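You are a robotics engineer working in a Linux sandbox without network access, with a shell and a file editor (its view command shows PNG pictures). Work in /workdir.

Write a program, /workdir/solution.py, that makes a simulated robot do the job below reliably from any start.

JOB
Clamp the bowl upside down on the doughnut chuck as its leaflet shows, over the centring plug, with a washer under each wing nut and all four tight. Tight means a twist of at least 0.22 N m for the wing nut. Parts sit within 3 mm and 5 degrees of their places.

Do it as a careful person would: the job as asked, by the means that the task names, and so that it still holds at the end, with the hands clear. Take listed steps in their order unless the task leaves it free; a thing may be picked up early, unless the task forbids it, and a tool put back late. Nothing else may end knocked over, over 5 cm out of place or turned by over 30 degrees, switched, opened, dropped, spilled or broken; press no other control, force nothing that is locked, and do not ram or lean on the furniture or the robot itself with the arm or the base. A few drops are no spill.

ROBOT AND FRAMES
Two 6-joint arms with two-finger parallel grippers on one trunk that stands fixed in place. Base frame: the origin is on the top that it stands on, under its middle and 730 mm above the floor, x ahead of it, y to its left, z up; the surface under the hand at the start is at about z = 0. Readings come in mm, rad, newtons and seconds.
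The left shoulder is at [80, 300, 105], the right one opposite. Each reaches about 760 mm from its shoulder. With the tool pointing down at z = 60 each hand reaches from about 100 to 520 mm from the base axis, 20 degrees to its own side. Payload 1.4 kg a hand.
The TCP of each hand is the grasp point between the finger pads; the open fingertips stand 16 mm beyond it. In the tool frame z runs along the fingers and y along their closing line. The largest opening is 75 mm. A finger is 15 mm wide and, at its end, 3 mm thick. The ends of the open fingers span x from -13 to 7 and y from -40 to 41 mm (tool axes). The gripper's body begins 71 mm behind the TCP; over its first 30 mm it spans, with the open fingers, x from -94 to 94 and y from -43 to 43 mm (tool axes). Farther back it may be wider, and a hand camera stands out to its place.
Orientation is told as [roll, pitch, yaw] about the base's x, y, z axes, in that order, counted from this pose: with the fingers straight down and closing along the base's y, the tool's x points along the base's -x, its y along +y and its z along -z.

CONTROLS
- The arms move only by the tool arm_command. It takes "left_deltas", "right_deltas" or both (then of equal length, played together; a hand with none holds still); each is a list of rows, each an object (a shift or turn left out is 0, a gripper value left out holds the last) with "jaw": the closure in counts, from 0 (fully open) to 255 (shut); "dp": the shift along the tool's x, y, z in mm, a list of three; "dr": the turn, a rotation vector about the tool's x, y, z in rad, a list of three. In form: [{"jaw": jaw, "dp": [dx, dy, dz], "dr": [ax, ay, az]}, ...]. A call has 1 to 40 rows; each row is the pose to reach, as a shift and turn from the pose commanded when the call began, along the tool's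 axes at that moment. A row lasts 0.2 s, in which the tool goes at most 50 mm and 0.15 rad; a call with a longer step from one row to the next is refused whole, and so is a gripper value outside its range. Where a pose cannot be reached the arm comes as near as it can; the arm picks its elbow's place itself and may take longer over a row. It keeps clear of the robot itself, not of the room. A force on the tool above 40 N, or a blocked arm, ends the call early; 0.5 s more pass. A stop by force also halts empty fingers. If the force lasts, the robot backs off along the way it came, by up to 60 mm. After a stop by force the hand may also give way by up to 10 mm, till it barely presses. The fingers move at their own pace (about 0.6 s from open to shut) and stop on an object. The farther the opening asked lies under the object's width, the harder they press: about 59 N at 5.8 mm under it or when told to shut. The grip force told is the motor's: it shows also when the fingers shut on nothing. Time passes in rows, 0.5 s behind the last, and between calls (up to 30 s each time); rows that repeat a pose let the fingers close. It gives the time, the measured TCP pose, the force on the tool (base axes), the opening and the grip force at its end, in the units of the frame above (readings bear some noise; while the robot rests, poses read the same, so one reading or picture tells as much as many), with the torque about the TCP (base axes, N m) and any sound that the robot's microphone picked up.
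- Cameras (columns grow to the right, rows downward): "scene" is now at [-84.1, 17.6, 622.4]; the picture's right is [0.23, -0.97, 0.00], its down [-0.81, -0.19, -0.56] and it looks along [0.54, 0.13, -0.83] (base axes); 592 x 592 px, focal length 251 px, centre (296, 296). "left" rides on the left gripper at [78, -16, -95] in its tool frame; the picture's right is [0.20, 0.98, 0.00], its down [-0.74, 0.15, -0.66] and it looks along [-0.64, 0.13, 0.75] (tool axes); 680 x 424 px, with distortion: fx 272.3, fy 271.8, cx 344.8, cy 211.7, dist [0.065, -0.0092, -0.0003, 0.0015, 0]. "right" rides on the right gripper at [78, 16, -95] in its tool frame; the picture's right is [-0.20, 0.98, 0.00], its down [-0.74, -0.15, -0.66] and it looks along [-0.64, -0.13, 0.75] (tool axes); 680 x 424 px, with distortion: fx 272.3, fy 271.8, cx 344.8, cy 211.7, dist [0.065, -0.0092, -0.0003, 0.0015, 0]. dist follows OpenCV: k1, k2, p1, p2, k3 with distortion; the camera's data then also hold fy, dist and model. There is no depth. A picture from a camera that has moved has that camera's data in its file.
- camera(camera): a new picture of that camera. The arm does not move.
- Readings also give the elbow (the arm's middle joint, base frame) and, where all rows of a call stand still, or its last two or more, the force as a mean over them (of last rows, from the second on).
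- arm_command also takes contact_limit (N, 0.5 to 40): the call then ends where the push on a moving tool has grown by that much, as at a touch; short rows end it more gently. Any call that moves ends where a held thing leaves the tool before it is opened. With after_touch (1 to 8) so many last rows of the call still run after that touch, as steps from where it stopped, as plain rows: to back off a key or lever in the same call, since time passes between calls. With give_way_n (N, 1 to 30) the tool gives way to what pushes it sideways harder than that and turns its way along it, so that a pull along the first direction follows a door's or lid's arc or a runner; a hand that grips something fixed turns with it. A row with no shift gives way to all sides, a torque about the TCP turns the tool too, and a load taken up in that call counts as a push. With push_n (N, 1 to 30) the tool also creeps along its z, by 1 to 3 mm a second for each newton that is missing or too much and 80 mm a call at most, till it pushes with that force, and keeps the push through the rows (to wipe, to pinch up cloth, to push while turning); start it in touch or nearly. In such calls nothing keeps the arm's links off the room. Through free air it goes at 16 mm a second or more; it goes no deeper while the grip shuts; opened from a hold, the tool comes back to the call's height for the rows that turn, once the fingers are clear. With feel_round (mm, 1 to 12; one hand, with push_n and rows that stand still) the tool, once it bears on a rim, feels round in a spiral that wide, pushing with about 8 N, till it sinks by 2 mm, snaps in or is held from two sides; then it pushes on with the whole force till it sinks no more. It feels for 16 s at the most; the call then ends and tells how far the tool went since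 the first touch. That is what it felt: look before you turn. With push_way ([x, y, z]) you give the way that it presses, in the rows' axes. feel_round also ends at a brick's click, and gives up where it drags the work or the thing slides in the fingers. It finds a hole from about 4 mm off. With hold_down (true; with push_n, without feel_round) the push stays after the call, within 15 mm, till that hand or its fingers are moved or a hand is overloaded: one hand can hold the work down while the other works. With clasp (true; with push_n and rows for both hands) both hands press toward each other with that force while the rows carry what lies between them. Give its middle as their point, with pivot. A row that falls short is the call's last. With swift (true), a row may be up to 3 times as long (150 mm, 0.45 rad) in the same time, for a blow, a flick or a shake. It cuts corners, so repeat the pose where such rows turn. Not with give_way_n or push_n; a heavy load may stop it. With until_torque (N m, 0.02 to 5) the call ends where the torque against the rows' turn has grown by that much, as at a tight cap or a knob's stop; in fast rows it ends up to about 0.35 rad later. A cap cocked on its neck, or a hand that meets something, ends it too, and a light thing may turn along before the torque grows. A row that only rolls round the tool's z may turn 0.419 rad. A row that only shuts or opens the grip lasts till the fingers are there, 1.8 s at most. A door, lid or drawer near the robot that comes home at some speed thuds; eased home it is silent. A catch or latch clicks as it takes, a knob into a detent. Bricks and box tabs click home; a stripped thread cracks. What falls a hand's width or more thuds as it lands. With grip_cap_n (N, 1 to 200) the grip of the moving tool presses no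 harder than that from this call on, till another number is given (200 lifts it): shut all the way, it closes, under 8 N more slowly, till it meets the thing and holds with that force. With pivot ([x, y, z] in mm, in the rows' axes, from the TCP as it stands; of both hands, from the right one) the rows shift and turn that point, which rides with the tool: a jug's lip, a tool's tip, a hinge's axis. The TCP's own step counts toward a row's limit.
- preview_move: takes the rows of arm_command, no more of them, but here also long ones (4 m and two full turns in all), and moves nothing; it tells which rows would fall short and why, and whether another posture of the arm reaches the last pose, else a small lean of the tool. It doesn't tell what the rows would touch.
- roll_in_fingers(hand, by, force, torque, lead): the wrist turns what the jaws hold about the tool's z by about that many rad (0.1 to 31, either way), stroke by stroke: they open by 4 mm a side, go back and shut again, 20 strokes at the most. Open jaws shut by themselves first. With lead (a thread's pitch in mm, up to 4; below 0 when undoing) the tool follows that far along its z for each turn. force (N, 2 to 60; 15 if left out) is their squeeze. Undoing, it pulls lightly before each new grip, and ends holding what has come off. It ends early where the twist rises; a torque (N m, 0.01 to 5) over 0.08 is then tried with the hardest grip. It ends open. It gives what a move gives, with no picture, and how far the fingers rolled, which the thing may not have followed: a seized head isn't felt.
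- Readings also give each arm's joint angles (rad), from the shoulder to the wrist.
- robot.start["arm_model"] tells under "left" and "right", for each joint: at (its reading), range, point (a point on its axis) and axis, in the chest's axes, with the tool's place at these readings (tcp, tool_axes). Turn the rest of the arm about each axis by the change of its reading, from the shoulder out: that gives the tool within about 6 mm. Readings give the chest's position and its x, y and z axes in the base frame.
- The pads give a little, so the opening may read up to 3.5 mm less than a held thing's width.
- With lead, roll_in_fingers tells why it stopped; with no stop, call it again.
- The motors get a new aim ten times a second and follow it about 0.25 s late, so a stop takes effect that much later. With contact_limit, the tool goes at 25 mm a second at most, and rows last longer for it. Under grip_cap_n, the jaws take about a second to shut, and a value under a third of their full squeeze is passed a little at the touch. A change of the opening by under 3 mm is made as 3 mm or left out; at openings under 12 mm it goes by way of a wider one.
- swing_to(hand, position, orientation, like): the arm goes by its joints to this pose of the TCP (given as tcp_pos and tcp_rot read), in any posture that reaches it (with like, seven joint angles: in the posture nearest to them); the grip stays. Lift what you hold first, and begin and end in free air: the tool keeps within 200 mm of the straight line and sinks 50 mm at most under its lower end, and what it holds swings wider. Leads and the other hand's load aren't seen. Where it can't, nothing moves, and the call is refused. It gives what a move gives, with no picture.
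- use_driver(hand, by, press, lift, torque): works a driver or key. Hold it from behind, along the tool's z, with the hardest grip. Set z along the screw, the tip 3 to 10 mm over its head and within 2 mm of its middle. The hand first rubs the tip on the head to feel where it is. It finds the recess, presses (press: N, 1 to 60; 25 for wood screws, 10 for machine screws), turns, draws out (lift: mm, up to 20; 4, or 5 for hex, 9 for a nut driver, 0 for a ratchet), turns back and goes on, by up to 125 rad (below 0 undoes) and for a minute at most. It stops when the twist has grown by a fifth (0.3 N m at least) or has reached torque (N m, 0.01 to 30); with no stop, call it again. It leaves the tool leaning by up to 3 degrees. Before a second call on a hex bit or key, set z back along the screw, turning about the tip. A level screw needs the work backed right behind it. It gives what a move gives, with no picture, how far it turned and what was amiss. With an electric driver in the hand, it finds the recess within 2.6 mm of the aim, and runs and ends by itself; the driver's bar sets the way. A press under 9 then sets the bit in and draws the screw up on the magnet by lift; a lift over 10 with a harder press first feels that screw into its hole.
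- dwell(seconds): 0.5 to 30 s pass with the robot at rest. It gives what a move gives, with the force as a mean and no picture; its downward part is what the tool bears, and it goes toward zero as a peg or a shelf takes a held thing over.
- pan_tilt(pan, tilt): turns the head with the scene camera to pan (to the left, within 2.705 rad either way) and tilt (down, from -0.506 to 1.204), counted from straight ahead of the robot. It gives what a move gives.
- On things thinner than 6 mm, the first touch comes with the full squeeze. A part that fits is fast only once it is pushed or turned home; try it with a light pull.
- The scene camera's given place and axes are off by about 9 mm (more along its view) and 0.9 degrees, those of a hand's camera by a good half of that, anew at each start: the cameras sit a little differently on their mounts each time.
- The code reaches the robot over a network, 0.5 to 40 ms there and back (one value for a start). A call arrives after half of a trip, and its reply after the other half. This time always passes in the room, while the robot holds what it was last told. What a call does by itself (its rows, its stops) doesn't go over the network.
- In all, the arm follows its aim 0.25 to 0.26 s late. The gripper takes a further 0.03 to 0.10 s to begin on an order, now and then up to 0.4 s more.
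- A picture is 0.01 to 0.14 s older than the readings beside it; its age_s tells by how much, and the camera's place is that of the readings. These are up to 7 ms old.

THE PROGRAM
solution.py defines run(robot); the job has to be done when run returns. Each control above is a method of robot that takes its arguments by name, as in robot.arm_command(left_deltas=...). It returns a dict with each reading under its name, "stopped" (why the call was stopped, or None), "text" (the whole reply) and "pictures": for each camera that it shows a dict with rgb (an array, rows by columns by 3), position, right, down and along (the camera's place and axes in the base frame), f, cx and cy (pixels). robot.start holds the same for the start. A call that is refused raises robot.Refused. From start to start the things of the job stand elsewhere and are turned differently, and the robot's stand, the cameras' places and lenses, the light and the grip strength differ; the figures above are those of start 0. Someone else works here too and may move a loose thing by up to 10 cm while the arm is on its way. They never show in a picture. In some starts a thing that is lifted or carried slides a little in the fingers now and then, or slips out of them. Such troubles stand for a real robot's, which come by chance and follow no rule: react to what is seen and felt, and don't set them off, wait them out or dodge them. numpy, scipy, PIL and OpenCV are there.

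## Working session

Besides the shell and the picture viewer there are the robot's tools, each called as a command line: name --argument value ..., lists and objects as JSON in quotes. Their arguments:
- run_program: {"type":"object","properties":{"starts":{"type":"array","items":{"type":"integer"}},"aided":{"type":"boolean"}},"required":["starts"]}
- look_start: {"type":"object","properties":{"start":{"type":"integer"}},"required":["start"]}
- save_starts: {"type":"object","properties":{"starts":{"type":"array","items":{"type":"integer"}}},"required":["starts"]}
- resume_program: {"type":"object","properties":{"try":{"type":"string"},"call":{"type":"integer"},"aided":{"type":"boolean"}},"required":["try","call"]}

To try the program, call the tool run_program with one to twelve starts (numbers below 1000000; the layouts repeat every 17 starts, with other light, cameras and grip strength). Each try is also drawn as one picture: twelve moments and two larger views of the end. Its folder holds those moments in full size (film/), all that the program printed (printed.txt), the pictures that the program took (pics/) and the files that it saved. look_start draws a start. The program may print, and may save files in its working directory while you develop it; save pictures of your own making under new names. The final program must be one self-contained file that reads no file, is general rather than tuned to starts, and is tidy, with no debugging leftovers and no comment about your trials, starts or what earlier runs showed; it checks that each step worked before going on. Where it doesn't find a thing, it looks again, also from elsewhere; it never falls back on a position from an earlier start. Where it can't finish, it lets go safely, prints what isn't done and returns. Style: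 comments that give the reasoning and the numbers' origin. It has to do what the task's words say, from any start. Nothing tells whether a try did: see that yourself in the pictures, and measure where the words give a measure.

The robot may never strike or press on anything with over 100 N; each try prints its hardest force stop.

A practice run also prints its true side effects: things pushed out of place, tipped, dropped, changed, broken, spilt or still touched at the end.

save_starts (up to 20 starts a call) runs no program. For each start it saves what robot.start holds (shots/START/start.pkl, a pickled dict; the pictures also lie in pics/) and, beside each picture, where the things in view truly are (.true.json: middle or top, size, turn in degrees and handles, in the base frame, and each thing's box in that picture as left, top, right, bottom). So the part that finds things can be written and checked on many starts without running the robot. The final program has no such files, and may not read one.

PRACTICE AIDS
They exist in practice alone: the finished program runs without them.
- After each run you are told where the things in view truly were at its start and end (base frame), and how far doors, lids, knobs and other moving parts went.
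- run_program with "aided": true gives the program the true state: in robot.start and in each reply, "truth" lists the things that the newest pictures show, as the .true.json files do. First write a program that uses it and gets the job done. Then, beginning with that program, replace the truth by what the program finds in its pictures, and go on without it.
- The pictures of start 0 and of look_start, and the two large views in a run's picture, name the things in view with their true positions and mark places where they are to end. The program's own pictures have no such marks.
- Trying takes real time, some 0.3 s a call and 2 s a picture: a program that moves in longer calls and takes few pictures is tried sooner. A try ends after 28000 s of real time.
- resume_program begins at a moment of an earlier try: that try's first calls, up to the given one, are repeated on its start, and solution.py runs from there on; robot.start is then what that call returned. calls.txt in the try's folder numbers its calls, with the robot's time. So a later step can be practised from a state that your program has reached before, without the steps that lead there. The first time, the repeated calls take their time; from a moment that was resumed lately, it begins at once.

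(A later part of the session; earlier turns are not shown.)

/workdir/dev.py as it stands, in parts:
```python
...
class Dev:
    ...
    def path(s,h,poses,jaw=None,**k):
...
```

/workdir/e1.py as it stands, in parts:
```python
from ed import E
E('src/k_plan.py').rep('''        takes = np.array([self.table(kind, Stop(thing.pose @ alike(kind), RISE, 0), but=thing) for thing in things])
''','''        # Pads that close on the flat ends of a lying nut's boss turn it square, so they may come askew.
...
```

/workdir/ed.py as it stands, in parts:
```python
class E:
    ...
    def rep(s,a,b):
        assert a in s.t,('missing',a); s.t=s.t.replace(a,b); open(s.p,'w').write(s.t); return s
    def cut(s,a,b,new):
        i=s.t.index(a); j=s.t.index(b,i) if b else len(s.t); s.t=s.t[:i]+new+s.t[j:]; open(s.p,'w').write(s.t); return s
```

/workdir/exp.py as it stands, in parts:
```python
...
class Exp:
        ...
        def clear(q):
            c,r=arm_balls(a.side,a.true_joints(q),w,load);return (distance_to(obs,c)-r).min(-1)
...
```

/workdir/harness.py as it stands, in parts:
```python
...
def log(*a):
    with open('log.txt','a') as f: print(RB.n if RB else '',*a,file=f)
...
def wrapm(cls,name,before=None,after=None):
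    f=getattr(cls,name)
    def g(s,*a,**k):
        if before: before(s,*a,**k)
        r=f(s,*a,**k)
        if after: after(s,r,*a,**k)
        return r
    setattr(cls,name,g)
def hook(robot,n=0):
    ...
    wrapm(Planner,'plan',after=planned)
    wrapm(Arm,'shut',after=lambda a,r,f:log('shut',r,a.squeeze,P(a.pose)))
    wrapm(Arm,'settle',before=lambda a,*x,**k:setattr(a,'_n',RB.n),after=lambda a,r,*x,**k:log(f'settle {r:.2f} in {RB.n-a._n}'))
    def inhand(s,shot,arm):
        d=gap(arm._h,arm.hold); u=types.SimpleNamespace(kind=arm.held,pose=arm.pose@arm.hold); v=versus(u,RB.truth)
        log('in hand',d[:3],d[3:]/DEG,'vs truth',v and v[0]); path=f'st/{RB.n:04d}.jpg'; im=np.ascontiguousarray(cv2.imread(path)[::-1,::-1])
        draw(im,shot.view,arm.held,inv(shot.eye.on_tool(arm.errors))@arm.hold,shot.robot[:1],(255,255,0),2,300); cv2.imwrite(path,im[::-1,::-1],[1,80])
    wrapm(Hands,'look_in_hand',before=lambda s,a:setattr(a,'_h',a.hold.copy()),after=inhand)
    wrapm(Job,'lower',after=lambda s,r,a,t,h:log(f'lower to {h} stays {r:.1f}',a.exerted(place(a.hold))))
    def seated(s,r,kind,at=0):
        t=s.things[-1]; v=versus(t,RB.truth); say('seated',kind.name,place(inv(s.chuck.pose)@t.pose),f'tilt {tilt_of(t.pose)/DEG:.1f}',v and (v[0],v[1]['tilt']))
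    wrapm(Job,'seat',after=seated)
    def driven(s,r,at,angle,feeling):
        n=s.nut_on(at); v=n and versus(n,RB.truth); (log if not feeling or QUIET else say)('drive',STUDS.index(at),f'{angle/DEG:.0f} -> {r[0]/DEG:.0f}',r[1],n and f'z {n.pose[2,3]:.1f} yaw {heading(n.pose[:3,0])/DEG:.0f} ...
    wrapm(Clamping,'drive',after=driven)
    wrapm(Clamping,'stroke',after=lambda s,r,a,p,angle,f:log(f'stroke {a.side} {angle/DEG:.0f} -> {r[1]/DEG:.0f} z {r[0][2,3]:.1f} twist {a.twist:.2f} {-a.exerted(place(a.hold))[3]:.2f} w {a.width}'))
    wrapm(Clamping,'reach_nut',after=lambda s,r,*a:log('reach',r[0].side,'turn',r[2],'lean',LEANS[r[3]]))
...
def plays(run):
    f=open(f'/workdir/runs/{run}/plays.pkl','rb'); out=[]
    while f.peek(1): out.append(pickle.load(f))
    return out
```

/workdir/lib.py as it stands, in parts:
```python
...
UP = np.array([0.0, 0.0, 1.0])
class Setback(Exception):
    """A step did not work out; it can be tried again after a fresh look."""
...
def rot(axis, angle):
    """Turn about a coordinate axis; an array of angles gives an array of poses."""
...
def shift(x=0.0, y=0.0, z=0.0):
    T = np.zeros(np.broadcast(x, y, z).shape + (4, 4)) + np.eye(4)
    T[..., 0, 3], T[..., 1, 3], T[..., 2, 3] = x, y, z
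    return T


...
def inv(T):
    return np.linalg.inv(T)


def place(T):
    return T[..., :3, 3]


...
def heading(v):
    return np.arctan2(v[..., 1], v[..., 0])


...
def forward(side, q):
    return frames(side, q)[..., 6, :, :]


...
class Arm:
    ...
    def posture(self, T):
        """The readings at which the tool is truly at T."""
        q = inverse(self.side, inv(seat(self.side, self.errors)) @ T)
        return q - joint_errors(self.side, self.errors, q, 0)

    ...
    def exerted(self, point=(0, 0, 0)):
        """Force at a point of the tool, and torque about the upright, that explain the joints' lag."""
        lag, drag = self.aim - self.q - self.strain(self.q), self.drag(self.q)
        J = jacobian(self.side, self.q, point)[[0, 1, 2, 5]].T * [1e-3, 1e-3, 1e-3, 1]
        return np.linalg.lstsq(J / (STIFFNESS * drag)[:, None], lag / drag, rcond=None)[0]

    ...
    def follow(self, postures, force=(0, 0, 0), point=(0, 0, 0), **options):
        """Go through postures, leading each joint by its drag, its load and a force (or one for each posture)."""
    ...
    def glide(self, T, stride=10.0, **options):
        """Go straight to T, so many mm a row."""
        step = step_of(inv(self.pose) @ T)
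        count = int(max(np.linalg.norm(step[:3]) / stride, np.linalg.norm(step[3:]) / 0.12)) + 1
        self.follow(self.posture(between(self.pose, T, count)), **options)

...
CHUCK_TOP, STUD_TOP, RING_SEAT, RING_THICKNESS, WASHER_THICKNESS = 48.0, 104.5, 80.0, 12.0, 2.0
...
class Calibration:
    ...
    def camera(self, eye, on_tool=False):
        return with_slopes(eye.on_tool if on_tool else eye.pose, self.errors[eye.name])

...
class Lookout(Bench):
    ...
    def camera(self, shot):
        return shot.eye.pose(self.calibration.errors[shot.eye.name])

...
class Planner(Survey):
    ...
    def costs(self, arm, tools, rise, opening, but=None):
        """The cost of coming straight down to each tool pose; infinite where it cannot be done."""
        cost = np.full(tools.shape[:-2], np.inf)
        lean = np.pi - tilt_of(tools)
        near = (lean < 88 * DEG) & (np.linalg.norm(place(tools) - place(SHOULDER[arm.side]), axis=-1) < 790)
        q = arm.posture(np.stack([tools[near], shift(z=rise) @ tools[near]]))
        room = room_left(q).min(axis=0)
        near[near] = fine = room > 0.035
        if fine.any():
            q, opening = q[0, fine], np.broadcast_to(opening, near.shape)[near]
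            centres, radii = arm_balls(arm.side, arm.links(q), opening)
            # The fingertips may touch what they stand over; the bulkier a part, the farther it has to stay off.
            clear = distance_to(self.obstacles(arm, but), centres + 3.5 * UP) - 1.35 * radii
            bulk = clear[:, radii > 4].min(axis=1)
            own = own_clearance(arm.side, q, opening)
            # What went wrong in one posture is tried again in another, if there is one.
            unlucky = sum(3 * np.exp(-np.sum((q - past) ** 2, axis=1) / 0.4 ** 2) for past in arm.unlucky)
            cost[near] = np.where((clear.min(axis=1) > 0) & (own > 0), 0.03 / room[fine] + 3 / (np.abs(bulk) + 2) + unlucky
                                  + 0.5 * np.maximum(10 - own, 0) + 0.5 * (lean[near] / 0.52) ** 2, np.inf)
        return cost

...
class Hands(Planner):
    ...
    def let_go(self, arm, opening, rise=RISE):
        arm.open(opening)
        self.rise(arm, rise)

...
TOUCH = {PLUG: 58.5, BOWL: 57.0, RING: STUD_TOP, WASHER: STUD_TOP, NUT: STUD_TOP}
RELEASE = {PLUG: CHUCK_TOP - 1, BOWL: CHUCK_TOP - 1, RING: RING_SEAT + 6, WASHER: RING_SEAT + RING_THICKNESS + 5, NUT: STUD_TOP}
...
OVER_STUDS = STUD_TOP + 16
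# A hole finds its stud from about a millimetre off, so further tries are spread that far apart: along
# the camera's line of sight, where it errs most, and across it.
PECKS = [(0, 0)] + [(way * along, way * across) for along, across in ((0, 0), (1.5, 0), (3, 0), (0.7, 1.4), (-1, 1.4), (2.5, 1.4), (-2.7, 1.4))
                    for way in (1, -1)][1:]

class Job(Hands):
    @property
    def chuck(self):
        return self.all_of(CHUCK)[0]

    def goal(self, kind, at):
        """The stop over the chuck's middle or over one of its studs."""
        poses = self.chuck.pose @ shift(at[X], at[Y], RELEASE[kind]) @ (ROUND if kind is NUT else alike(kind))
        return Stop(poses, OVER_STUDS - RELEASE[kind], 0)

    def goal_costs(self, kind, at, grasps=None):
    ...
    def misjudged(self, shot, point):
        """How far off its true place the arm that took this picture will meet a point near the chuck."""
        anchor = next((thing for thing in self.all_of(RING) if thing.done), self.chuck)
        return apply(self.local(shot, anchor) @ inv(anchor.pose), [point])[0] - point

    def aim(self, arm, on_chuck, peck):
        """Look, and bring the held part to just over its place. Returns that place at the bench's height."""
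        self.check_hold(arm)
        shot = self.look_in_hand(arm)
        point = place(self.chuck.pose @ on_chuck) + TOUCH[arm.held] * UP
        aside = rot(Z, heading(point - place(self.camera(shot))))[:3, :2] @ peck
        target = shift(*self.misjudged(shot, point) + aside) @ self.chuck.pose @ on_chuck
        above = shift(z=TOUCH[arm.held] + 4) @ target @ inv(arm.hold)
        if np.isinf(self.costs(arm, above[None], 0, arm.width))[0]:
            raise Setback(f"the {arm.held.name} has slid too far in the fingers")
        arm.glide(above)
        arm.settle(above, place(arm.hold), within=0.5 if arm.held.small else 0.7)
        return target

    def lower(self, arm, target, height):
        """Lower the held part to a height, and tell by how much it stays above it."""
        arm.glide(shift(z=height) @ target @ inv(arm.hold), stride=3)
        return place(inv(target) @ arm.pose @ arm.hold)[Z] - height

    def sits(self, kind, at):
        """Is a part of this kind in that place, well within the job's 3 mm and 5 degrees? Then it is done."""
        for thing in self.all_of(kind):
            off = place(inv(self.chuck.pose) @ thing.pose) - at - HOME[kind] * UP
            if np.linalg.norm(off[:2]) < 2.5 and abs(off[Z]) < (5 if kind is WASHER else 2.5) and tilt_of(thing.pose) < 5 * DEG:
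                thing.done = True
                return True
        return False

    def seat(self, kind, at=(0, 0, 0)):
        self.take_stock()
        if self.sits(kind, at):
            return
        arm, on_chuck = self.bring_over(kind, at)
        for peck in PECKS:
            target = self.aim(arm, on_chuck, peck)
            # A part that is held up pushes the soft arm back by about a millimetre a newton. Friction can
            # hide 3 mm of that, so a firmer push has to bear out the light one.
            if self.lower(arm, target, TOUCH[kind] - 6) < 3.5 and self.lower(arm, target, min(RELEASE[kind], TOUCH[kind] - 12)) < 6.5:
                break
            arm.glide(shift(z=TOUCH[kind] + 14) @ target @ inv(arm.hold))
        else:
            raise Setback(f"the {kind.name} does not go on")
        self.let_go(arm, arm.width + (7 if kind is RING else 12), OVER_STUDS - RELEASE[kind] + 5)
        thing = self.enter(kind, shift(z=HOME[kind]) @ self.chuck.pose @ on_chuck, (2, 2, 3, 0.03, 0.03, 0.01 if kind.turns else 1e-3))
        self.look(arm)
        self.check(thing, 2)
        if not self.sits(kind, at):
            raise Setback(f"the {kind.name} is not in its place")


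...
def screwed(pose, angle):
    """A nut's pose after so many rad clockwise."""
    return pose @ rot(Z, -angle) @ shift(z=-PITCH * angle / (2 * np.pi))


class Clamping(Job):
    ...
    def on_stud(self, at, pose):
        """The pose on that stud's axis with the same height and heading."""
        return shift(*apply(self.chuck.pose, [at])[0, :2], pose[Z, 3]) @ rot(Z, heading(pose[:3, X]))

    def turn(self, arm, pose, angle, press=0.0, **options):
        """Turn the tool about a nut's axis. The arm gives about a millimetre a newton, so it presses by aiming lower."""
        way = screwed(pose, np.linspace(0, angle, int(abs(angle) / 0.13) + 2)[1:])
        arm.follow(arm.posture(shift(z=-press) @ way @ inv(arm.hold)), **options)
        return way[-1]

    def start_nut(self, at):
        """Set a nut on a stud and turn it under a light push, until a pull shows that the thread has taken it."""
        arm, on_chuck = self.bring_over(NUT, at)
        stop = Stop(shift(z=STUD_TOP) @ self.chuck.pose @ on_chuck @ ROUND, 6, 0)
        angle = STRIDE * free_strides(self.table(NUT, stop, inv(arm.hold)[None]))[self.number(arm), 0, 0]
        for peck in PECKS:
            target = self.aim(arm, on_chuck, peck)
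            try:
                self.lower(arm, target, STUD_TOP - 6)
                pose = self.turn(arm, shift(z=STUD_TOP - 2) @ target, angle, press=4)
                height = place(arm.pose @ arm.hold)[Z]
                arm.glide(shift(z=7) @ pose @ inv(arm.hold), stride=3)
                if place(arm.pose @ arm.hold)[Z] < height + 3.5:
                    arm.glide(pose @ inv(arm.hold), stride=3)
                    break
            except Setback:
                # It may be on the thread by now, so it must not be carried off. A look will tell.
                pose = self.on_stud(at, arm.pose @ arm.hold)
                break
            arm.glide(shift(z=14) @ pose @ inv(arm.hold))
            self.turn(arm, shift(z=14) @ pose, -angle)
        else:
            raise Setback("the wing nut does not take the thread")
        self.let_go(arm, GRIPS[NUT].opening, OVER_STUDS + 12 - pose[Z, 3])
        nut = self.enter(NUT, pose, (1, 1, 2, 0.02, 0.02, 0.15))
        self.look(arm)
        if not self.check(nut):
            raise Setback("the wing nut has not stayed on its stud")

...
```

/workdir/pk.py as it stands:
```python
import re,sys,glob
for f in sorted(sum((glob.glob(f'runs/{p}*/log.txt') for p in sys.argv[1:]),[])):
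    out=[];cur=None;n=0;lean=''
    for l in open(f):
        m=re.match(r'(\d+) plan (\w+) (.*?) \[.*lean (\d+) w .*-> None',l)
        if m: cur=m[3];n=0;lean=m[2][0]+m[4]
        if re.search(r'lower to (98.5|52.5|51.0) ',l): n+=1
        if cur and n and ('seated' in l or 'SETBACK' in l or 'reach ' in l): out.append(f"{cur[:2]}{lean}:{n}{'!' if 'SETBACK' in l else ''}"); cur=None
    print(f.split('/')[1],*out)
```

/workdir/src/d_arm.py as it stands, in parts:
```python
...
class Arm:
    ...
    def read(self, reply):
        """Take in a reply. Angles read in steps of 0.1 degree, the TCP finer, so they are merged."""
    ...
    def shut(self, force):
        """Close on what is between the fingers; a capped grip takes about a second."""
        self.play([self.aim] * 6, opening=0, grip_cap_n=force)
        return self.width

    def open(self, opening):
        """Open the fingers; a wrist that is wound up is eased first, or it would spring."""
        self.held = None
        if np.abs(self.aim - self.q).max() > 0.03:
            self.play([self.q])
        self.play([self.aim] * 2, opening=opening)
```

```bash
cd /workdir; cat > e2.py <<'EOF'
from ed import E
m=E('src/m_job.py')
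m.cut('# A hole finds its stud from about','\n\nclass Job','''# How wide a part is rubbed about in one round after the other, from its start to its end. At 1 the aim
# circles by 2.5 mm and pushes sideways as hard as down, which takes the part some 3 mm round its place.
RUBS = [(0.2, 0.7), (0.7, 1.2), (1.2, 1.5), (1.5, 0.5), (0.5, 0.3)]
PRESS = 4.5
''')
m.rep('def aim(self, arm, on_chuck, peck):','def aim(self, arm, on_chuck):').rep('''        aside = rot(Z, heading(point - place(self.camera(shot))))[:3, :2] @ peck
        target = shift(*self.misjudged(shot, point) + aside) @ self.chuck.pose @ on_chuck''','''        target = shift(*self.misjudged(shot, point)) @ self.chuck.pose @ on_chuck''')
m.rep('within=0.5 if arm.held.small else 0.7)','within=0.7, tries=8)')
m.cut('    def lower(self','    def sits(','''    def height(self, arm, target):
        return place(inv(target) @ arm.pose @ arm.hold)[Z]

    def lower(self, arm, target, height):
        arm.glide(shift(z=height) @ target @ inv(arm.hold), stride=3)

    def rub(self, arm, target, widths):
        """Press the held part on what holds it up and circle with it, so that a hole finds its stud and does not jam."""
        phase, width = 0.95 * np.arange(20), np.linspace(*widths, 20)
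        way = rot(Z, phase)[:, :3, X] * width[:, None]
        poses = shift(*(2.5 * way + (self.height(arm, target) - 1) * UP).T) @ target @ rot(Z, 0.03 * width * np.sin(1.7 * phase))
        arm.follow(arm.posture(poses @ inv(arm.hold)), force=PRESS * (0.8 * way - UP), point=place(arm.hold))

    def work_on(self, arm, target):
        """Bring the held part down over its stud or studs; tells whether it went."""
        kind = arm.held
        # The wrist gives more than its readings tell, so a part that is held up may seem some mm lower.
        through = 0.4 * TOUCH[kind] + 0.6 * RELEASE[kind]
        self.lower(arm, target, TOUCH[kind] - 6)
        for widths in RUBS:
            if self.height(arm, target) > through:
                self.rub(arm, target, widths)
        went = self.height(arm, target) <= through
        self.lower(arm, target, RELEASE[kind] - 1 if went else TOUCH[kind] + 14)
        return went

''')
m.cut('''        for peck in PECKS:
            target''','        self.let_go(arm, arm.width + (7','''        if not any(self.work_on(arm, self.aim(arm, on_chuck)) for _ in range(3)):
            raise Setback(f"the {kind.name} does not go on")
''')
n=E('src/n_nuts.py')
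n.cut('        for peck in PECKS:','        else:\n            raise Setback("the wing nut does not take','''        for attempt in range(5):
            target = self.aim(arm, on_chuck)
            try:
                self.lower(arm, target, STUD_TOP - 5)
                if attempt:
                    self.rub(arm, target, (0.25 * attempt, 0.2))
                pose = shift(z=self.height(arm, target) - 1) @ target
                pose = self.turn(arm, pose, angle, force=-PRESS * UP)
                # A loose nut follows this pull by 8 mm or more; on the thread, the wrist gives 3 at most.
                height = self.height(arm, target)
                arm.follow(arm.posture(shift(z=5) @ arm.pose), force=4 * UP, point=place(arm.hold))
                if self.height(arm, target) < height + 5:
                    arm.glide(pose @ inv(arm.hold), stride=3)
                    break
            except Setback:
                # It may be on the thread by now, so it must not be carried off. A look will tell.
                pose = self.on_stud(at, arm.pose @ arm.hold)
                break
            arm.glide(shift(z=14) @ pose @ inv(arm.hold))
            self.turn(arm, shift(z=14) @ pose, -angle)
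''')
n.cut('    def turn(self','    def start_nut','''    def turn(self, arm, pose, angle, **options):
        """Turn the tool about a nut's axis, and return the nut's pose after that."""
        way = screwed(pose, np.linspace(0, angle, int(abs(angle) / 0.13) + 2)[1:])
        arm.follow(arm.posture(way @ inv(arm.hold)), point=place(arm.hold), **options)
        return way[-1]

''')
k=E('src/k_plan.py')
k.rep('''        near[near] = fine = room > 0.035''','''        # A thing never lies in the fingers quite as planned, so there is some leeway once it is held.
        leeway = arm.held is not None
        near[near] = fine = room > 0.04 - 0.025 * leeway''').rep('np.where((clear.min(axis=1) > 0) & (own > 0),','np.where(np.minimum(clear.min(axis=1), own) > -3 * leeway,')
h=E('harness.py')
h.rep('''    wrapm(Job,'lower',after=lambda s,r,a,t,h:log(f'lower to {h} stays {r:.1f}',a.exerted(place(a.hold))))''','''    wrapm(Job,'lower',after=lambda s,r,a,t,h:log(f'lower to {h} stays {s.height(a,t)-h:.1f}',a.exerted(place(a.hold))))
    wrapm(Job,'rub',after=lambda s,r,a,t,w:log('rub',w,place(inv(t)@a.pose@a.hold)-TOUCH[a.held]*UP))''')
EOF
python3 e2.py; python3 build.py; sed -i 's/lower to (98.5|52.5|51.0) /(lower to (98.5|99.5|52.5|51.0) |rub )/' pk.py; cp dev_full.py solution.py; grep -n "PECKS" lib.py
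```

```text
(no output)
```

run_program --starts '[20,26,28,30]' --aided true

```text
start 20: the program ran to its end; ended at 2392 s after 1269 calls; force stops 0; side effects: none; picture: runs/042_start20/film.png
truly, at the start (base frame, mm): centring plug middle [198.0, -36.0, 13.0], turned -139.0 degrees; turned bowl middle [306.0, -425.0, 28.0], turned -10.0 degrees; plywood clamp ring middle [603.0, 261.0, 17.0], turned -151.0 degrees; steel washer middle [314.0, 321.0, 19.0], turned -95.0 degrees; steel washer middle [310.0, 265.0, 19.0], turned -95.0 degrees; steel washer middle [305.0, 210.0, 19.0], turned -95.0 degrees; steel washer middle [300.0, 154.0, 19.0], turned -95.0 degrees; wing nut middle [217.0, 177.0, 6.0], turned 155.0 degrees; wing nut middle [503.0, 81.0, 6.0], turned -175.0 degrees; wing nut middle [356.0, 335.0, 14.0], turned 65.0 degrees; wing nut middle [394.0, 245.0, 10.0], turned -97.0 degrees; long peg board middle [331.0, 235.0, 11.0], turned -95.0 degrees; chuck leaflet middle [608.0, -266.0, 133.0], turned -91.0 degrees; ring rest middle [584.0, 328.0, 8.0], turned -121.0 degrees; turned spindle middle [413.0, -700.0, 21.0], turned -90.0 degrees; acorn finial middle [267.0, -686.0, 13.0], turned -90.0 degrees
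truly, at the end (base frame, mm): turned bowl middle [354.0, -136.0, 76.0], turned 50.0 degrees; plywood clamp ring middle [354.0, -135.0, 86.0], turned -180.0 degrees; steel washer middle [411.0, -79.0, 93.0], turned -105.0 degrees; steel washer middle [411.0, -192.0, 93.0], turned -135.0 degrees; steel washer middle [298.0, -192.0, 93.0], turned -137.0 degrees; steel washer middle [298.0, -78.0, 92.0], turned 105.0 degrees; wing nut middle [412.0, -192.0, 105.0], turned -94.0 degrees; wing nut middle [298.0, -192.0, 104.0], turned -39.0 degrees; wing nut middle [412.0, -78.0, 104.0], turned 65.0 degrees; wing nut middle [298.0, -78.0, 104.0], turned -19.0 degrees; long peg board middle [331.0, 235.0, 11.0], turned -95.0 degrees
81 seated plug [-0.05 -0.41 47.39] tilt 0.2 (array([ 0.61,  0.42, -1.53]), 0)
105 seated bowl [-1.12  0.15 48.52] tilt 0.1 (array([ 0.23,  0.42, -0.  ]), 0)
136 seated ring [ 0.22 -0.18 79.66] tilt 1.0 (array([ 0.61,  0.82, -0.9 ]), 1)
157 seated washer [55.37 56.12 91.39] tilt 0.8 (array([ 1.12,  0.  , -1.14]), 1)
181 seated washer [-56.16  56.24  91.66] tilt 0.4 (array([ 0.97,  0.49, -0.88]), 0)
205 seated washer [-55.7  -56.19  91.59] tilt 0.5 (array([0.53, 1.93, 0.01]), 1)
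224 seated washer [ 55.96 -55.79  90.31] tilt 1.0 (array([ 0.03,  0.64, -0.3 ]), 2)
262 SETBACK the left arm stopped short (stopped in row 5 (left hand): the held thing left the tool; th
604 SETBACK the fingers closed to 7 mm on the wing nut
612 lose wing nut [298.77 -78.01 101.74]
612 SETBACK the wing nut is not on its stud
671 SETBACK the right arm stopped short (stopped in row 7 (right hand): the held thing left the tool; 
1269 FINISHED robot 2392s cpu 333s

start 26: the program ran to its end; ended at 2136 s after 1171 calls; force stops 0; side effects: none; picture: runs/042_start26/film.png
truly, at the start (base frame, mm): centring plug middle [196.0, -159.0, 13.0], turned -64.0 degrees; turned bowl middle [384.0, -306.0, 28.0], turned -95.0 degrees; plywood clamp ring middle [515.0, 316.0, 21.0], turned -172.0 degrees; steel washer middle [293.0, 296.0, 19.0], turned -107.0 degrees; steel washer middle [276.0, 242.0, 19.0], turned -107.0 degrees; steel washer middle [260.0, 189.0, 19.0], turned -107.0 degrees; steel washer middle [244.0, 135.0, 19.0], turned -107.0 degrees; wing nut middle [172.0, 207.0, 6.0], turned 5.0 degrees; wing nut middle [556.0, 133.0, 6.0], turned 102.0 degrees; wing nut middle [320.0, -11.0, 6.0], turned 27.0 degrees; ring rest middle [480.0, 271.0, 8.0], turned -116.0 degrees; long peg board middle [291.0, 209.0, 11.0], turned -107.0 degrees; chuck leaflet middle [611.0, -212.0, 133.0], turned -95.0 degrees; turned spindle middle [413.0, -700.0, 21.0], turned -90.0 degrees; acorn finial middle [267.0, -686.0, 13.0], turned -90.0 degrees
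truly, at the end (base frame, mm): turned bowl middle [356.0, -136.0, 76.0], turned -49.0 degrees; plywood clamp ring middle [356.0, -135.0, 86.0], turned 90.0 degrees; steel washer middle [412.0, -79.0, 93.0], turned 75.0 degrees; steel washer middle [412.0, -192.0, 94.0], turned -165.0 degrees; steel washer middle [298.0, -192.0, 93.0], turned 75.0 degrees; steel washer middle [299.0, -79.0, 92.0], turned 90.0 degrees; wing nut middle [298.0, -78.0, 104.0], turned 126.0 degrees; wing nut middle [298.0, -192.0, 104.0], turned -103.0 degrees; wing nut middle [412.0, -78.0, 104.0], turned -157.0 degrees; wing nut middle [412.0, -192.0, 105.0], turned 170.0 degrees; long peg board middle [291.0, 209.0, 11.0], turned -107.0 degrees
21 SETBACK the left arm has not arrived
109 seated plug [ 0.33 -0.11 47.25] tilt 0.2 (array([ 0.93,  0.75, -1.67]), 0)
130 seated bowl [-0.16 -0.91 48.46] tilt 0.1 (array([0.72, 1.26, 0.04]), 0)
159 seated ring [ 0.15 -0.3  79.67] tilt 1.4 (array([ 0.88,  0.64, -0.8 ]), 2)
181 seated washer [56.56 56.09 89.63] tilt 0.8 (array([ 0.58,  0.98, -0.85]), 2)
206 seated washer [-56.99  56.47  90.85] tilt 0.6 (array([ 0.11,  0.33, -1.49]), 2)
225 seated washer [-55.85 -57.57  94.64] tilt 1.1 (array([ 1.07,  0.29, -0.93]), 2)
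252 seated washer [ 55.77 -56.55  91.85] tilt 0.7 (array([ 1.17,  0.01, -0.84]), 1)
572 SETBACK the left arm has not arrived
1171 FINISHED robot 2136s cpu 259s

start 28: the program ran to its end; ended at 1329 s after 415 calls; force stops 0; side effects: none; picture: runs/042_start28/film.png
truly, at the start (base frame, mm): centring plug middle [109.0, -577.0, 13.0], turned 112.0 degrees; turned bowl middle [365.0, -604.0, 28.0], turned -82.0 degrees; plywood clamp ring middle [481.0, 235.0, 18.0], turned 156.0 degrees; steel washer middle [98.0, 162.0, 19.0], turned -58.0 degrees; steel washer middle [128.0, 115.0, 19.0], turned -58.0 degrees; steel washer middle [158.0, 68.0, 19.0], turned -58.0 degrees; steel washer middle [188.0, 20.0, 19.0], turned -58.0 degrees; wing nut middle [159.0, -138.0, 6.0], turned -45.0 degrees; wing nut middle [217.0, -179.0, 6.0], turned -70.0 degrees; wing nut middle [218.0, -94.0, 6.0], turned 118.0 degrees; wing nut middle [443.0, -107.0, 6.0], turned -161.0 degrees; ring rest middle [468.0, 129.0, 8.0], turned -96.0 degrees; chuck leaflet middle [584.0, -510.0, 133.0], turned -90.0 degrees; long peg board middle [163.0, 104.0, 11.0], turned -58.0 degrees
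truly, at the end (base frame, mm): turned bowl middle [306.0, -386.0, 76.0], turned -67.0 degrees; plywood clamp ring middle [415.0, -372.0, 68.0], turned -21.0 degrees; steel washer middle [98.0, 162.0, 19.0], turned -58.0 degrees; steel washer middle [128.0, 115.0, 19.0], turned -58.0 degrees; steel washer middle [158.0, 68.0, 19.0], turned -58.0 degrees; steel washer middle [188.0, 20.0, 19.0], turned -58.0 degrees; wing nut middle [159.0, -138.0, 6.0], turned -45.0 degrees; wing nut middle [217.0, -179.0, 6.0], turned -70.0 degrees; wing nut middle [218.0, -94.0, 6.0], turned 118.0 degrees; wing nut middle [443.0, -107.0, 6.0], turned -161.0 degrees
98 seated plug [-0.43 -0.06 47.64] tilt 0.1 (array([ 0.15, -0.18, -1.35]), 0)
124 seated bowl [-0.8  -0.53 48.5 ] tilt 0.1 (array([-0.32,  0.55,  0.01]), 0)
127 SETBACK the right arm has not arrived
188 SETBACK the right arm stopped short (stopped in row 11 (right hand): the held thing left the tool;
203 SETBACK the right arm has not arrived
256 SETBACK no ring to be found
292 SETBACK no ring to be found
337 SETBACK no ring to be found
381 SETBACK no ring to be found
415 SETBACK no ring to be found
415 SETBACK no ring to be found
415 FAILED 5 fitting the ring Traceback (most recent call last):
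  File "/workdir/harness.py", line 99, in go
    try: j.persist(*step)
         ~~~~~~~~~^^^^^^^
  File "/workdir/lib.py", line 2137, in persist
    raise Setback(reason)
lib.Setback: no ring to be found

start 30: the program ran to its end; ended at 2211 s after 1279 calls; force stops 0; side effects: none; picture: runs/042_start30/film.png
truly, at the start (base frame, mm): centring plug middle [391.0, -522.0, 13.0], turned -48.0 degrees; turned bowl middle [740.0, -466.0, 28.0], turned 37.0 degrees; plywood clamp ring middle [399.0, 88.0, 6.0], turned -56.0 degrees; steel washer middle [47.0, -152.0, 19.0], turned -21.0 degrees; steel washer middle [99.0, -172.0, 19.0], turned -21.0 degrees; steel washer middle [152.0, -192.0, 19.0], turned -21.0 degrees; steel washer middle [204.0, -212.0, 19.0], turned -21.0 degrees; wing nut middle [309.0, -45.0, 6.0], turned -10.0 degrees; wing nut middle [178.0, 22.0, 6.0], turned 162.0 degrees; wing nut middle [462.0, -105.0, 6.0], turned -178.0 degrees; wing nut middle [289.0, -112.0, 6.0], turned 39.0 degrees; ring rest middle [238.0, 201.0, 8.0], turned -60.0 degrees; long peg board middle [134.0, -159.0, 11.0], turned -21.0 degrees; chuck leaflet middle [773.0, -160.0, 133.0], turned -45.0 degrees
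truly, at the end (base frame, mm): turned bowl middle [489.0, -269.0, 76.0], turned 65.0 degrees; plywood clamp ring middle [489.0, -269.0, 86.0], turned -135.0 degrees; steel washer middle [568.0, -268.0, 93.0], turned 45.0 degrees; steel washer middle [408.0, -269.0, 93.0], turned 104.0 degrees; steel washer middle [488.0, -189.0, 93.0], turned -164.0 degrees; wing nut middle [568.0, -269.0, 105.0], turned 176.0 degrees; wing nut middle [408.0, -269.0, 104.0], turned -135.0 degrees; wing nut middle [488.0, -189.0, 104.0], turned -78.0 degrees; wing nut middle [488.0, -349.0, 104.0], turned 88.0 degrees; ring rest middle [238.0, 201.0, 8.0], turned -60.0 degrees; long peg board middle [133.0, -160.0, 11.0], turned -21.0 degrees
52 SETBACK the right arm has not arrived
96 seated plug [-0.1  -0.43 47.38] tilt 0.4 (array([ 0.23, -0.88, -1.54]), 0)
131 seated bowl [ 0.49 -1.14 48.3 ] tilt 0.2 (array([ 0.09, -1.  , -0.16]), 0)
134 SETBACK the right arm has not arrived
161 seated ring [ 0.23  0.5  80.04] tilt 1.4 (array([ 0.67, -0.12, -0.42]), 2)
181 seated washer [56.47 55.54 93.23] tilt 0.4 (array([-0.09, -1.29,  0.72]), 1)
203 seated washer [-56.68  56.83  88.95] tilt 0.6 (array([-0.14, -0.26, -1.6 ]), 2)
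225 seated washer [-55.54 -56.79  92.24] tilt 0.2 (array([ 0.73, -1.16, -0.18]), 2)
249 seated washer [ 56.97 -57.4   92.12] tilt 0.1 (array([ 0.02, -1.34, -1.22]), 0)
1279 SETBACK the right arm has not arrived
1279 FINISHED robot 2212s cpu 208s
```

```bash
cd /workdir; awk '$1>=124 && $1<=215' runs/042_start28/log.txt | grep -v -e settle | cut -c1-250 | head -50; cat > arr.py <<'EOF'
from harness import *
import re
np.set_printoptions(precision=3,suppress=True,linewidth=170)
for run in sys.argv[1:]:
    ns=[int(l.split()[0]) for l in open(f'runs/{run}/log.txt') if 'has not arrived' in l]; P=plays(run)
    for n in ns:
        for p in [p for p in P if n-3<=p[0]<=n][-2:]: print(run,n,p[0],p[1],'from',p[2],'aim',p[5],'lag',p[5]-p[6])
EOF
python3 arr.py 042_start26 042_start28 042_start30
```

```text
124 look right chuck 0.83 leafl 0.57 bowl 0.82 | miss
124 seated bowl [-0.8  -0.53 48.5 ] tilt 0.1 (array([-0.32,  0.55,  0.01]), 0)
124 MARK next 5 after fitting the bowl robot 319s cpu 3s
124 plan right ring [411.52 242.97  29.73] lean 48 w 49.8 -> None
127 SETBACK the right arm has not arrived
128 plan right ring [411.52 242.97  29.73] lean 48 w 49.8 -> None
130 look right ring 0.58 | miss
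141 shut 49.8 56.2 [415.04 238.97  35.81] lean 48
145 look right leafl 0.58 bowl 0.64 | miss
145 in hand [ 2.05  0.29 -1.04] [0.46 0.24 1.48] vs truth [-0.36 -0.82 -0.59]
153 lower to 98.5 stays 5.8 [ 0.06 -1.29 -2.61  0.  ]
154 rub (0.2, 0.7) [ 0.35  5.61 -2.4 ]
155 rub (0.7, 1.2) [ 2.95 15.59 -4.01]
156 rub (1.2, 1.5) [ 0.54 -0.52 -0.47]
157 rub (1.5, 0.5) [-0.73  5.39 -4.13]
158 rub (0.5, 0.3) [-0.6   3.99 -4.25]
159 lower to 118.5 stays -1.0 [-0.27  1.8   1.85 -0.25]
160 look right leafl 0.59 bowl 0.59 | miss
160 in hand [-0.57 -0.06 -1.52] [ 0.68  3.66 -1.29] vs truth [-0.22 -1.2  -1.76]
168 lower to 98.5 stays 4.4 [ 0.73 -0.81 -0.9  -0.  ]
169 rub (0.2, 0.7) [ 0.88  4.56 -2.67]
170 rub (0.7, 1.2) [ 1.3  -1.87 -0.87]
171 rub (1.2, 1.5) [-0.77 -2.5  -1.47]
172 rub (1.5, 0.5) [-1.84 -2.48 -3.91]
173 rub (0.5, 0.3) [-1.07 -2.32 -4.15]
174 lower to 118.5 stays -2.7 [ 0.    1.74  2.63 -0.28]
175 look right leafl 0.57 bowl 0.62 | miss
175 in hand [-5.82  0.33 -2.89] [-5.17 -3.39 -7.28] vs truth [ 0.65 -1.63  2.72]
185 lower to 98.5 stays 8.5 [ 0.19 -2.74 -5.41  0.27]
186 rub (0.2, 0.7) [2.43 0.42 1.93]
187 rub (0.7, 1.2) [5.84 7.27 0.77]
188   > ['stopped in row 11 (right hand): the held thing left the tool; the commanded pose is now the measured one'] [-0.005, -0.595, 0.0, 1.292, 1.304, 1.56, -0.002] [0.148, 0.113, 0.0, 1.848, 1.164, 2.424, 1.606]
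188 SETBACK the right arm stopped short (stopped in row 11 (right hand): the held thing left the tool;
190 find ring
190 close look ring [ 324.   -392.21   23.15]
192 look right chuck 0.75 bowl 0.79 | miss
192 close look ring [ 342.82 -406.     13.62]
194 look right chuck 0.68 bowl 0.79 | miss
194 search ring
196 look right chuck 0.46 leafl 0.50 | miss
196 search ring
198 look right ring  0.46 wing  0.81 | miss
198 search ring
200 look right chuck 0.61 | miss
200 search ring
203 SETBACK the right arm has not arrived
204 find ring
204 search ring
206 look right wing  0.76 | miss
206 search ring
042_start26 21 19 left from [-1.275 -0.257  1.903  1.437 -0.375  1.838] aim [ 0.621  1.193  0.555  1.303  1.395 -0.594] lag [ 0.001  0.038 -0.054  0.039  0.013  0.008]
042_start26 21 20 left from [ 0.62   1.155  0.609  1.264  1.383 -0.601] aim [ 0.622  1.193  0.547  1.313  1.401 -0.588] lag [ 0.001  0.039 -0.062  0.048  0.014  0.014]
042_start26 572 570 left from [ 0.011 -0.6    1.309  1.292  0.009  0.003] aim [-0.891  0.906  0.433  1.42  -0.376 -0.748] lag [-0.003 -0.009  0.042 -0.032 -0.008 -0.004]
042_start26 572 571 left from [-0.888  0.914  0.391  1.452 -0.368 -0.743] aim [-0.893  0.879  0.44   1.42  -0.382 -0.754] lag [-0.006 -0.039  0.084 -0.048 -0.01  -0.006]
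042_start28 127 125 right from [ 0.108  0.171  1.468  1.421  0.46  -1.075] aim [ 0.936  1.14   0.481  0.709 -0.33  -0.368] lag [-0.007 -0.01   0.035 -0.026 -0.004 -0.003]
042_start28 127 126 right from [ 0.943  1.15   0.446  0.736 -0.326 -0.365] aim [ 0.933  1.109  0.489  0.709 -0.336 -0.373] lag [-0.005 -0.055  0.117 -0.062 -0.002 -0.004]
042_start28 203 201 right from [-0.788 -0.376  1.949  1.351  0.513 -1.003] aim [ 0.56   0.849  0.52   1.223  0.271 -1.893] lag [-0.003 -0.06   0.12  -0.057  0.004 -0.005]
042_start28 203 202 right from [ 0.563  0.909  0.4    1.28   0.267 -1.888] aim [ 0.557  0.836  0.528  1.216  0.277 -1.899] lag [-0.003 -0.049  0.077 -0.042  0.01  -0.008]
042_start30 52 50 right from [ 0.611  0.058  1.819  0.887 -0.179  0.71 ] aim [ 0.  -0.6  1.3  1.3  0.   0. ] lag [-0.065 -0.004 -0.006  0.011 -0.061 -0.028]
042_start30 52 51 right from [ 0.065 -0.596  1.306  1.289  0.061  0.028] aim [-0.003 -0.603  1.294  1.308 -0.006 -0.006] lag [-0.059 -0.002 -0.011  0.014 -0.057 -0.029]
042_start30 134 132 right from [ 0.155  0.338  1.14   1.226  0.053 -1.073] aim [ 0.905  0.772  1.01   1.346 -0.178 -1.225] lag [ 0.     0.041 -0.052  0.025 -0.002  0.   ]
042_start30 134 133 right from [ 0.904  0.731  1.062  1.321 -0.175 -1.225] aim [ 0.905  0.772  1.002  1.356 -0.181 -1.224] lag [ 0.001  0.041 -0.059  0.032 -0.006  0.   ]
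042_start30 1279 1277 right from [ 0.096  0.367  1.268  1.393 -0.054 -0.3  ] aim [ 0.  -0.6  1.3  1.3  0.   0. ] lag [ 0.071 -0.002 -0.018  0.015  0.065  0.028]
042_start30 1279 1278 right from [-0.071 -0.598  1.318  1.285 -0.065 -0.028] aim [ 0.003 -0.601  1.294  1.308  0.006  0.006] lag [ 0.075 -0.002 -0.015  0.015  0.071  0.034]
```

View /workdir/runs/042_start28/film.png

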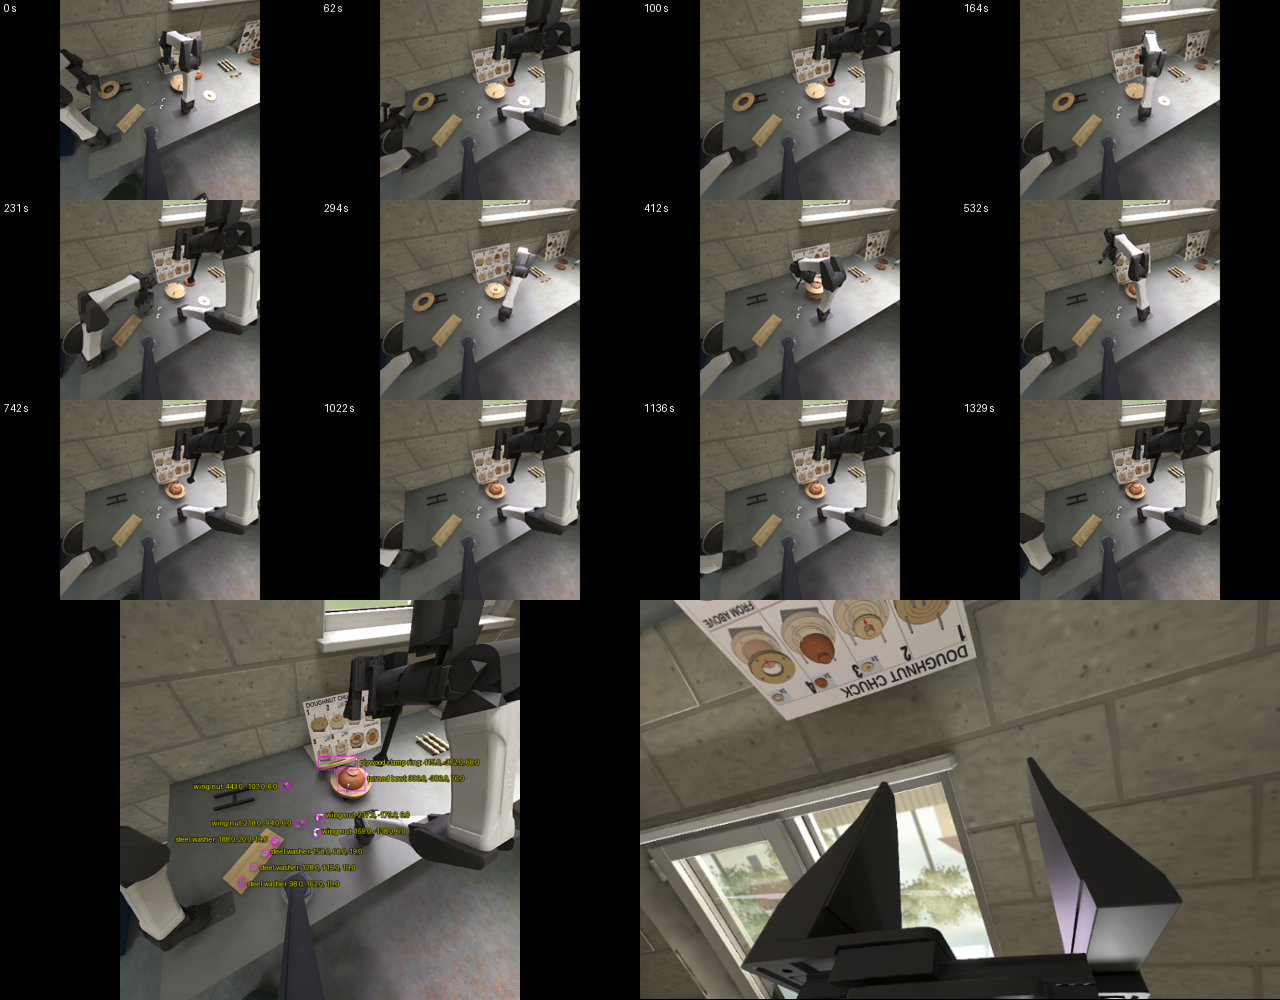

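```bash
cd /workdir; cat > slips.py <<'EOF'
from harness import *
import re,glob
for f in sorted(glob.glob('runs/*/log.txt')):
    run=f.split('/')[1]; L=open(f).read().split('\n')
    if not os.path.exists(f'runs/{run}/plays.pkl'): P=[]
    else: P=plays(run)
    for i,l in enumerate(L):
        if "> ['stopped in row" in l and 'held thing left' in l:
            n=int(l.split()[0]); side='left' if '(left' in l else 'right'; a=eval(re.findall(r'\[[-\d., ]+\]',l)[side=='right']); m=-1 if side=='left' else 1
            q=np.array([m*a[0],a[1],a[3],a[4],m*(a[5]-np.pi/2),m*a[6]])
            plan=[x for x in L[:i] if ' plan ' in x][-1:]; shut=[x for x in L[:i] if ' shut ' in x][-1:]
            print(run,n,place(forward(side,q)).round(),l.split('row ')[1][:3],plan and plan[0][:60],'|',shut and shut[0][:20])
EOF
python3 slips.py; for s in 20 26 30; do grep -c "shut" runs/042_start$s/log.txt; done; awk '$1>=255 && $1<=290' runs/042_start20/log.txt | grep -v -e settle | cut -c1-150 | head -20;  awk '$1>=580 && $1<=700' runs/042_start20/log.txt | grep -v -e settle | cut -c1-150 | head -70
```

```text
026_start20 77 [ 307. -421.  103.] 4 ( 69 plan right bowl [ 305.16 -424.52   62.39] lean 10 w 47.5  | 76 shut 47.4 39.1 [ 
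027_start20 268 [303. -76. 128.] 1 ( 183 plan left washer [313.61 322.49  32.94] lean 12 w 22.9 - | 197 shut 22.7 17.4 [
031_start18 745 [ 253. -231.  111.] 3 ( [] | 735 shut 37.7 23.4 [
035_start21 539 [ 423. -169.   40.] 4 ( 532 plan right wing nut [ 419.68 -164.84   14.95] lean 45 w  | 538 shut 37.8 21.8 [
035_start22 98 [ 237. -624.  105.] 4 ( 81 plan right bowl [ 238.75 -631.27   62.6 ] lean 18 w 47.5  | 97 shut 47.2 41.4 [ 
035_start23 4103 [ 302. -226.  111.] 1 ( 683 plan right wing nut [147.97 -38.44  20.9 ] lean 10 w 37. | 4091 shut 17.6 49.4 
040_start28 397 [ 370. -347.  115.] 10  168 plan right ring [411.61 242.2   30.68] lean 48 w 49.8 -> | 180 shut 50.4 55.5 [
042_start20 262 [283. -71. 114.] 5 ( 224 plan left wing nut [390.56 246.1   21.17] lean 25 w 37.8 | 233 shut 37.8 21.1 [
042_start28 188 [ 375. -350.  113.] 11  128 plan right ring [411.52 242.97  29.73] lean 48 w 49.8 -> | 141 shut 49.8 56.2 [
103
93
127
261 lower to 99.5 stays 4.5 [ 0.65 -0.21 -1.58 -0.01]
262   > ['stopped in row 5 (left hand): the held thing left the tool; the commanded pose is now the measured one'] [1.075, 0.628, 0.0, 1.025, 1.363, 1
262 SETBACK the left arm stopped short (stopped in row 5 (left hand): the held thing left the tool; th
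265 look left peg b 0.70 leafl 0.48 chuck 0.42 bowl 0.63 ring 0.76 washe 0.80 washe 0.61 washe 0.79 washe 0.54 | miss wing 
265 close look wing nut [298.67 -77.98  91.31]
267 look left peg b 0.69 leafl 0.68 bowl 0.57 ring 0.80 washe 0.90 washe 0.86 washe 0.90 wing  0.31 | miss
267 MARK next 11 after fitting wing nut 1 robot 555s cpu 7s
267 plan left wing nut [502.23  94.75  14.9 ] lean 45 w 37.8 -> ('[231.95   3.37  26.18] lean 35', 'tilt 16')
269 look left leafl 0.57 chuck 0.61 bowl 0.56 ring 0.74 wing  0.70 | miss
274 shut 37.8 21.5 [503.96  93.66  15.29] lean 46
278 look left chuck 0.55 | miss
278 in hand [-0.1  -0.84 -0.12] [0.74 1.11 0.46] vs truth [0.72 0.86 0.29]
283 look left chuck 0.53 wing  0.72 | miss
283 close look wing nut [231.92   1.57   0.06]
285 look left chuck 0.63 ring 0.57 washe 0.67 washe 0.66 wing  0.60 wing  0.72 | miss
285 plan right wing nut [231.77   1.44  20.55] lean 3 w 37.8 -> None
288 look right chuck 0.54 washe 0.73 wing  0.59 | miss
582 shut 13.4 58.2 [404.24 -71.3  111.13] lean 47
583 stroke left 60 -> 60 z 95.1 twist 0.07 0.29 w 13.1
586 look left ring 0.73 leafl 0.56 bowl 0.68 washe 0.81 washe 0.67 wing  0.53 wing  0.42 wing  0.36 | miss wing 
589 look right peg b 0.70 leafl 0.55 washe 0.60 wing  0.38 | miss wing 
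593 reach right turn 20 lean 25.0
594 shut 13.4 58.0 [409.66 -80.71 114.58] lean 25
595 stroke right 28 -> 28 z 94.9 twist 0.14 0.11 w 13.4
598 look right ring 0.60 leafl 0.49 washe 0.63 washe 0.58 wing  0.59 wing  0.42 | miss wing 
598 drive 3 1798 -> 1798 False z 94.6 yaw -134 seen 1 (105.0, 57.0)
598 MARK next 14 after fitting wing nut 4 robot 1294s cpu 19s
600 look right peg b 0.55 ring 0.89 bowl 0.67 washe 0.65 washe 0.65 washe 0.89 wing  0.58 wing  0.41 | miss wing 
603 reach right turn 19 lean 2.5
604 shut 7.0 58.0 [298.94 -77.73 110.95] lean 3
604 SETBACK the fingers closed to 7 mm on the wing nut
606 close look wing nut [298.77 -78.01  91.74]
608 look right peg b 0.65 ring 0.62 washe 0.94 | miss wing 
608 close look wing nut [298.77 -78.01  91.74]
610 look right peg b 0.70 ring 0.67 washe 0.92 washe 0.59 wing  0.48 | miss wing 
610 close look wing nut [298.77 -78.01  91.74]
612 look right peg b 0.71 ring 0.69 washe 0.84 | miss wing 
612 lose wing nut [298.77 -78.01 101.74]
612 SETBACK the wing nut is not on its stud
614 find wing nut
614 search wing nut
617 look left peg b 0.65 ring 0.77 chuck 0.45 bowl 0.75 washe 0.87 washe 0.45 wing  0.54 wing  0.62 | miss
617 adopt wing nut 0.73 [344.67 -69.98  96.3 ]
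617 close look wing nut [335.1  -72.73  97.25]
619 look left peg b 0.62 leafl 0.51 washe 0.77 wing  0.49 wing  0.82 | miss
619 plan right wing nut [347.39 -68.48 108.09] lean 14 w 37.8 -> ('[131.76 -76.95  17.28] lean 13', 'tilt 96')
622 look right ring 0.87 leafl 0.51 bowl 0.77 washe 0.78 washe 0.67 washe 0.64 wing  0.47 wing  0.46 wing  0.38 wing  0.71 | miss
626 shut 37.8 21.0 [349.69 -67.8  108.14] lean 14
629 look right ring 0.57 chuck 0.51 bowl 0.56 | miss
629 in hand [ 0.37  0.03 -0.17] [-0.11  1.76  0.14] vs truth [1.06 0.03 0.39]
634 look right ring 0.62 chuck 0.55 bowl 0.56 wing  0.44 | miss
634 close look wing nut [122.92 -90.56   7.39]
637 look left wing  0.82 | miss
637 plan left wing nut [134.8  -70.18  15.14] lean 44 w 37.8 -> ('[193.37   1.95  26.18] lean 35', 'tilt 16')
639 look left wing  0.55 | miss
646 shut 37.8 23.3 [135.21 -71.64  15.16] lean 45
650 look left chuck 0.52 | miss
650 in hand [ 0.16 -0.39 -0.07] [-0.11 -0.15 -0.  ] vs truth [-0.85  0.62  1.23]
655 look left chuck 0.50 wing  0.71 | miss
655 close look wing nut [188.64   0.11   0.06]
657 look left peg b 0.58 ring 0.53 chuck 0.67 washe 0.45 wing  0.49 wing  0.66 | miss
657 plan right wing nut [188.52  -0.28  20.75] lean 3 w 37.8 -> None
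660 look right ring 0.67 chuck 0.59 bowl 0.64 wing  0.56 | miss
669 shut 37.8 21.4 [189.36  -1.65  21.59] lean 4
671   > ['heard: thud', 'stopped in row 7 (right hand): the held thing left the tool; the commanded pose is now the measured one'] [0.0, -0.6, 0.0, 1.
671 SETBACK the right arm stopped short (stopped in row 7 (right hand): the held thing left the tool; 
673 find wing nut
673 close look wing nut [348.85 -42.32  97.1 ]
676 look left peg b 0.69 ring 0.64 leafl 0.63 washe 0.77 wing  0.51 | miss
676 search wing nut
678 look left ring 0.74 chuck 0.60 washe 0.84 washe 0.49 wing  0.57 | miss
678 close look wing nut [118.27 -35.65   6.1 ]
680 look left chuck 0.60 leafl 0.43 wing  0.50 | miss
680 adopt wing nut 0.85 [109.16 -40.89   6.55]
680 close look wing nut [117.76 -35.8    7.08]
682 look left wing  0.72 | miss
682 plan left wing nut [106.08 -43.22  16.73] lean 5 w 37.8 -> ('[205.98  -2.32  16.82] lean 3', 'tilt 96')
684 look left wing  0.68 | miss
688 shut 37.8 21.6 [108.5  -45.87  16.01] lean 5
691 look left chuck 0.53 washe 0.73 | miss
691 in hand [-0.77  0.62 -0.48] [ 1.18 -1.59 -3.06] vs truth [ 0.63  0.37 -0.77]
696 look left chuck 0.44 washe 0.74 wing  0.75 | miss
696 close look wing nut [217.7    4.42   7.3 ]
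698 look left wing  0.83 | miss
698 plan right wing nut [198.37  -7.06  15.3 ] lean 44 w 37.8 -> ('[306.63  41.95  26.18] lean 35', 'tilt 16')
```

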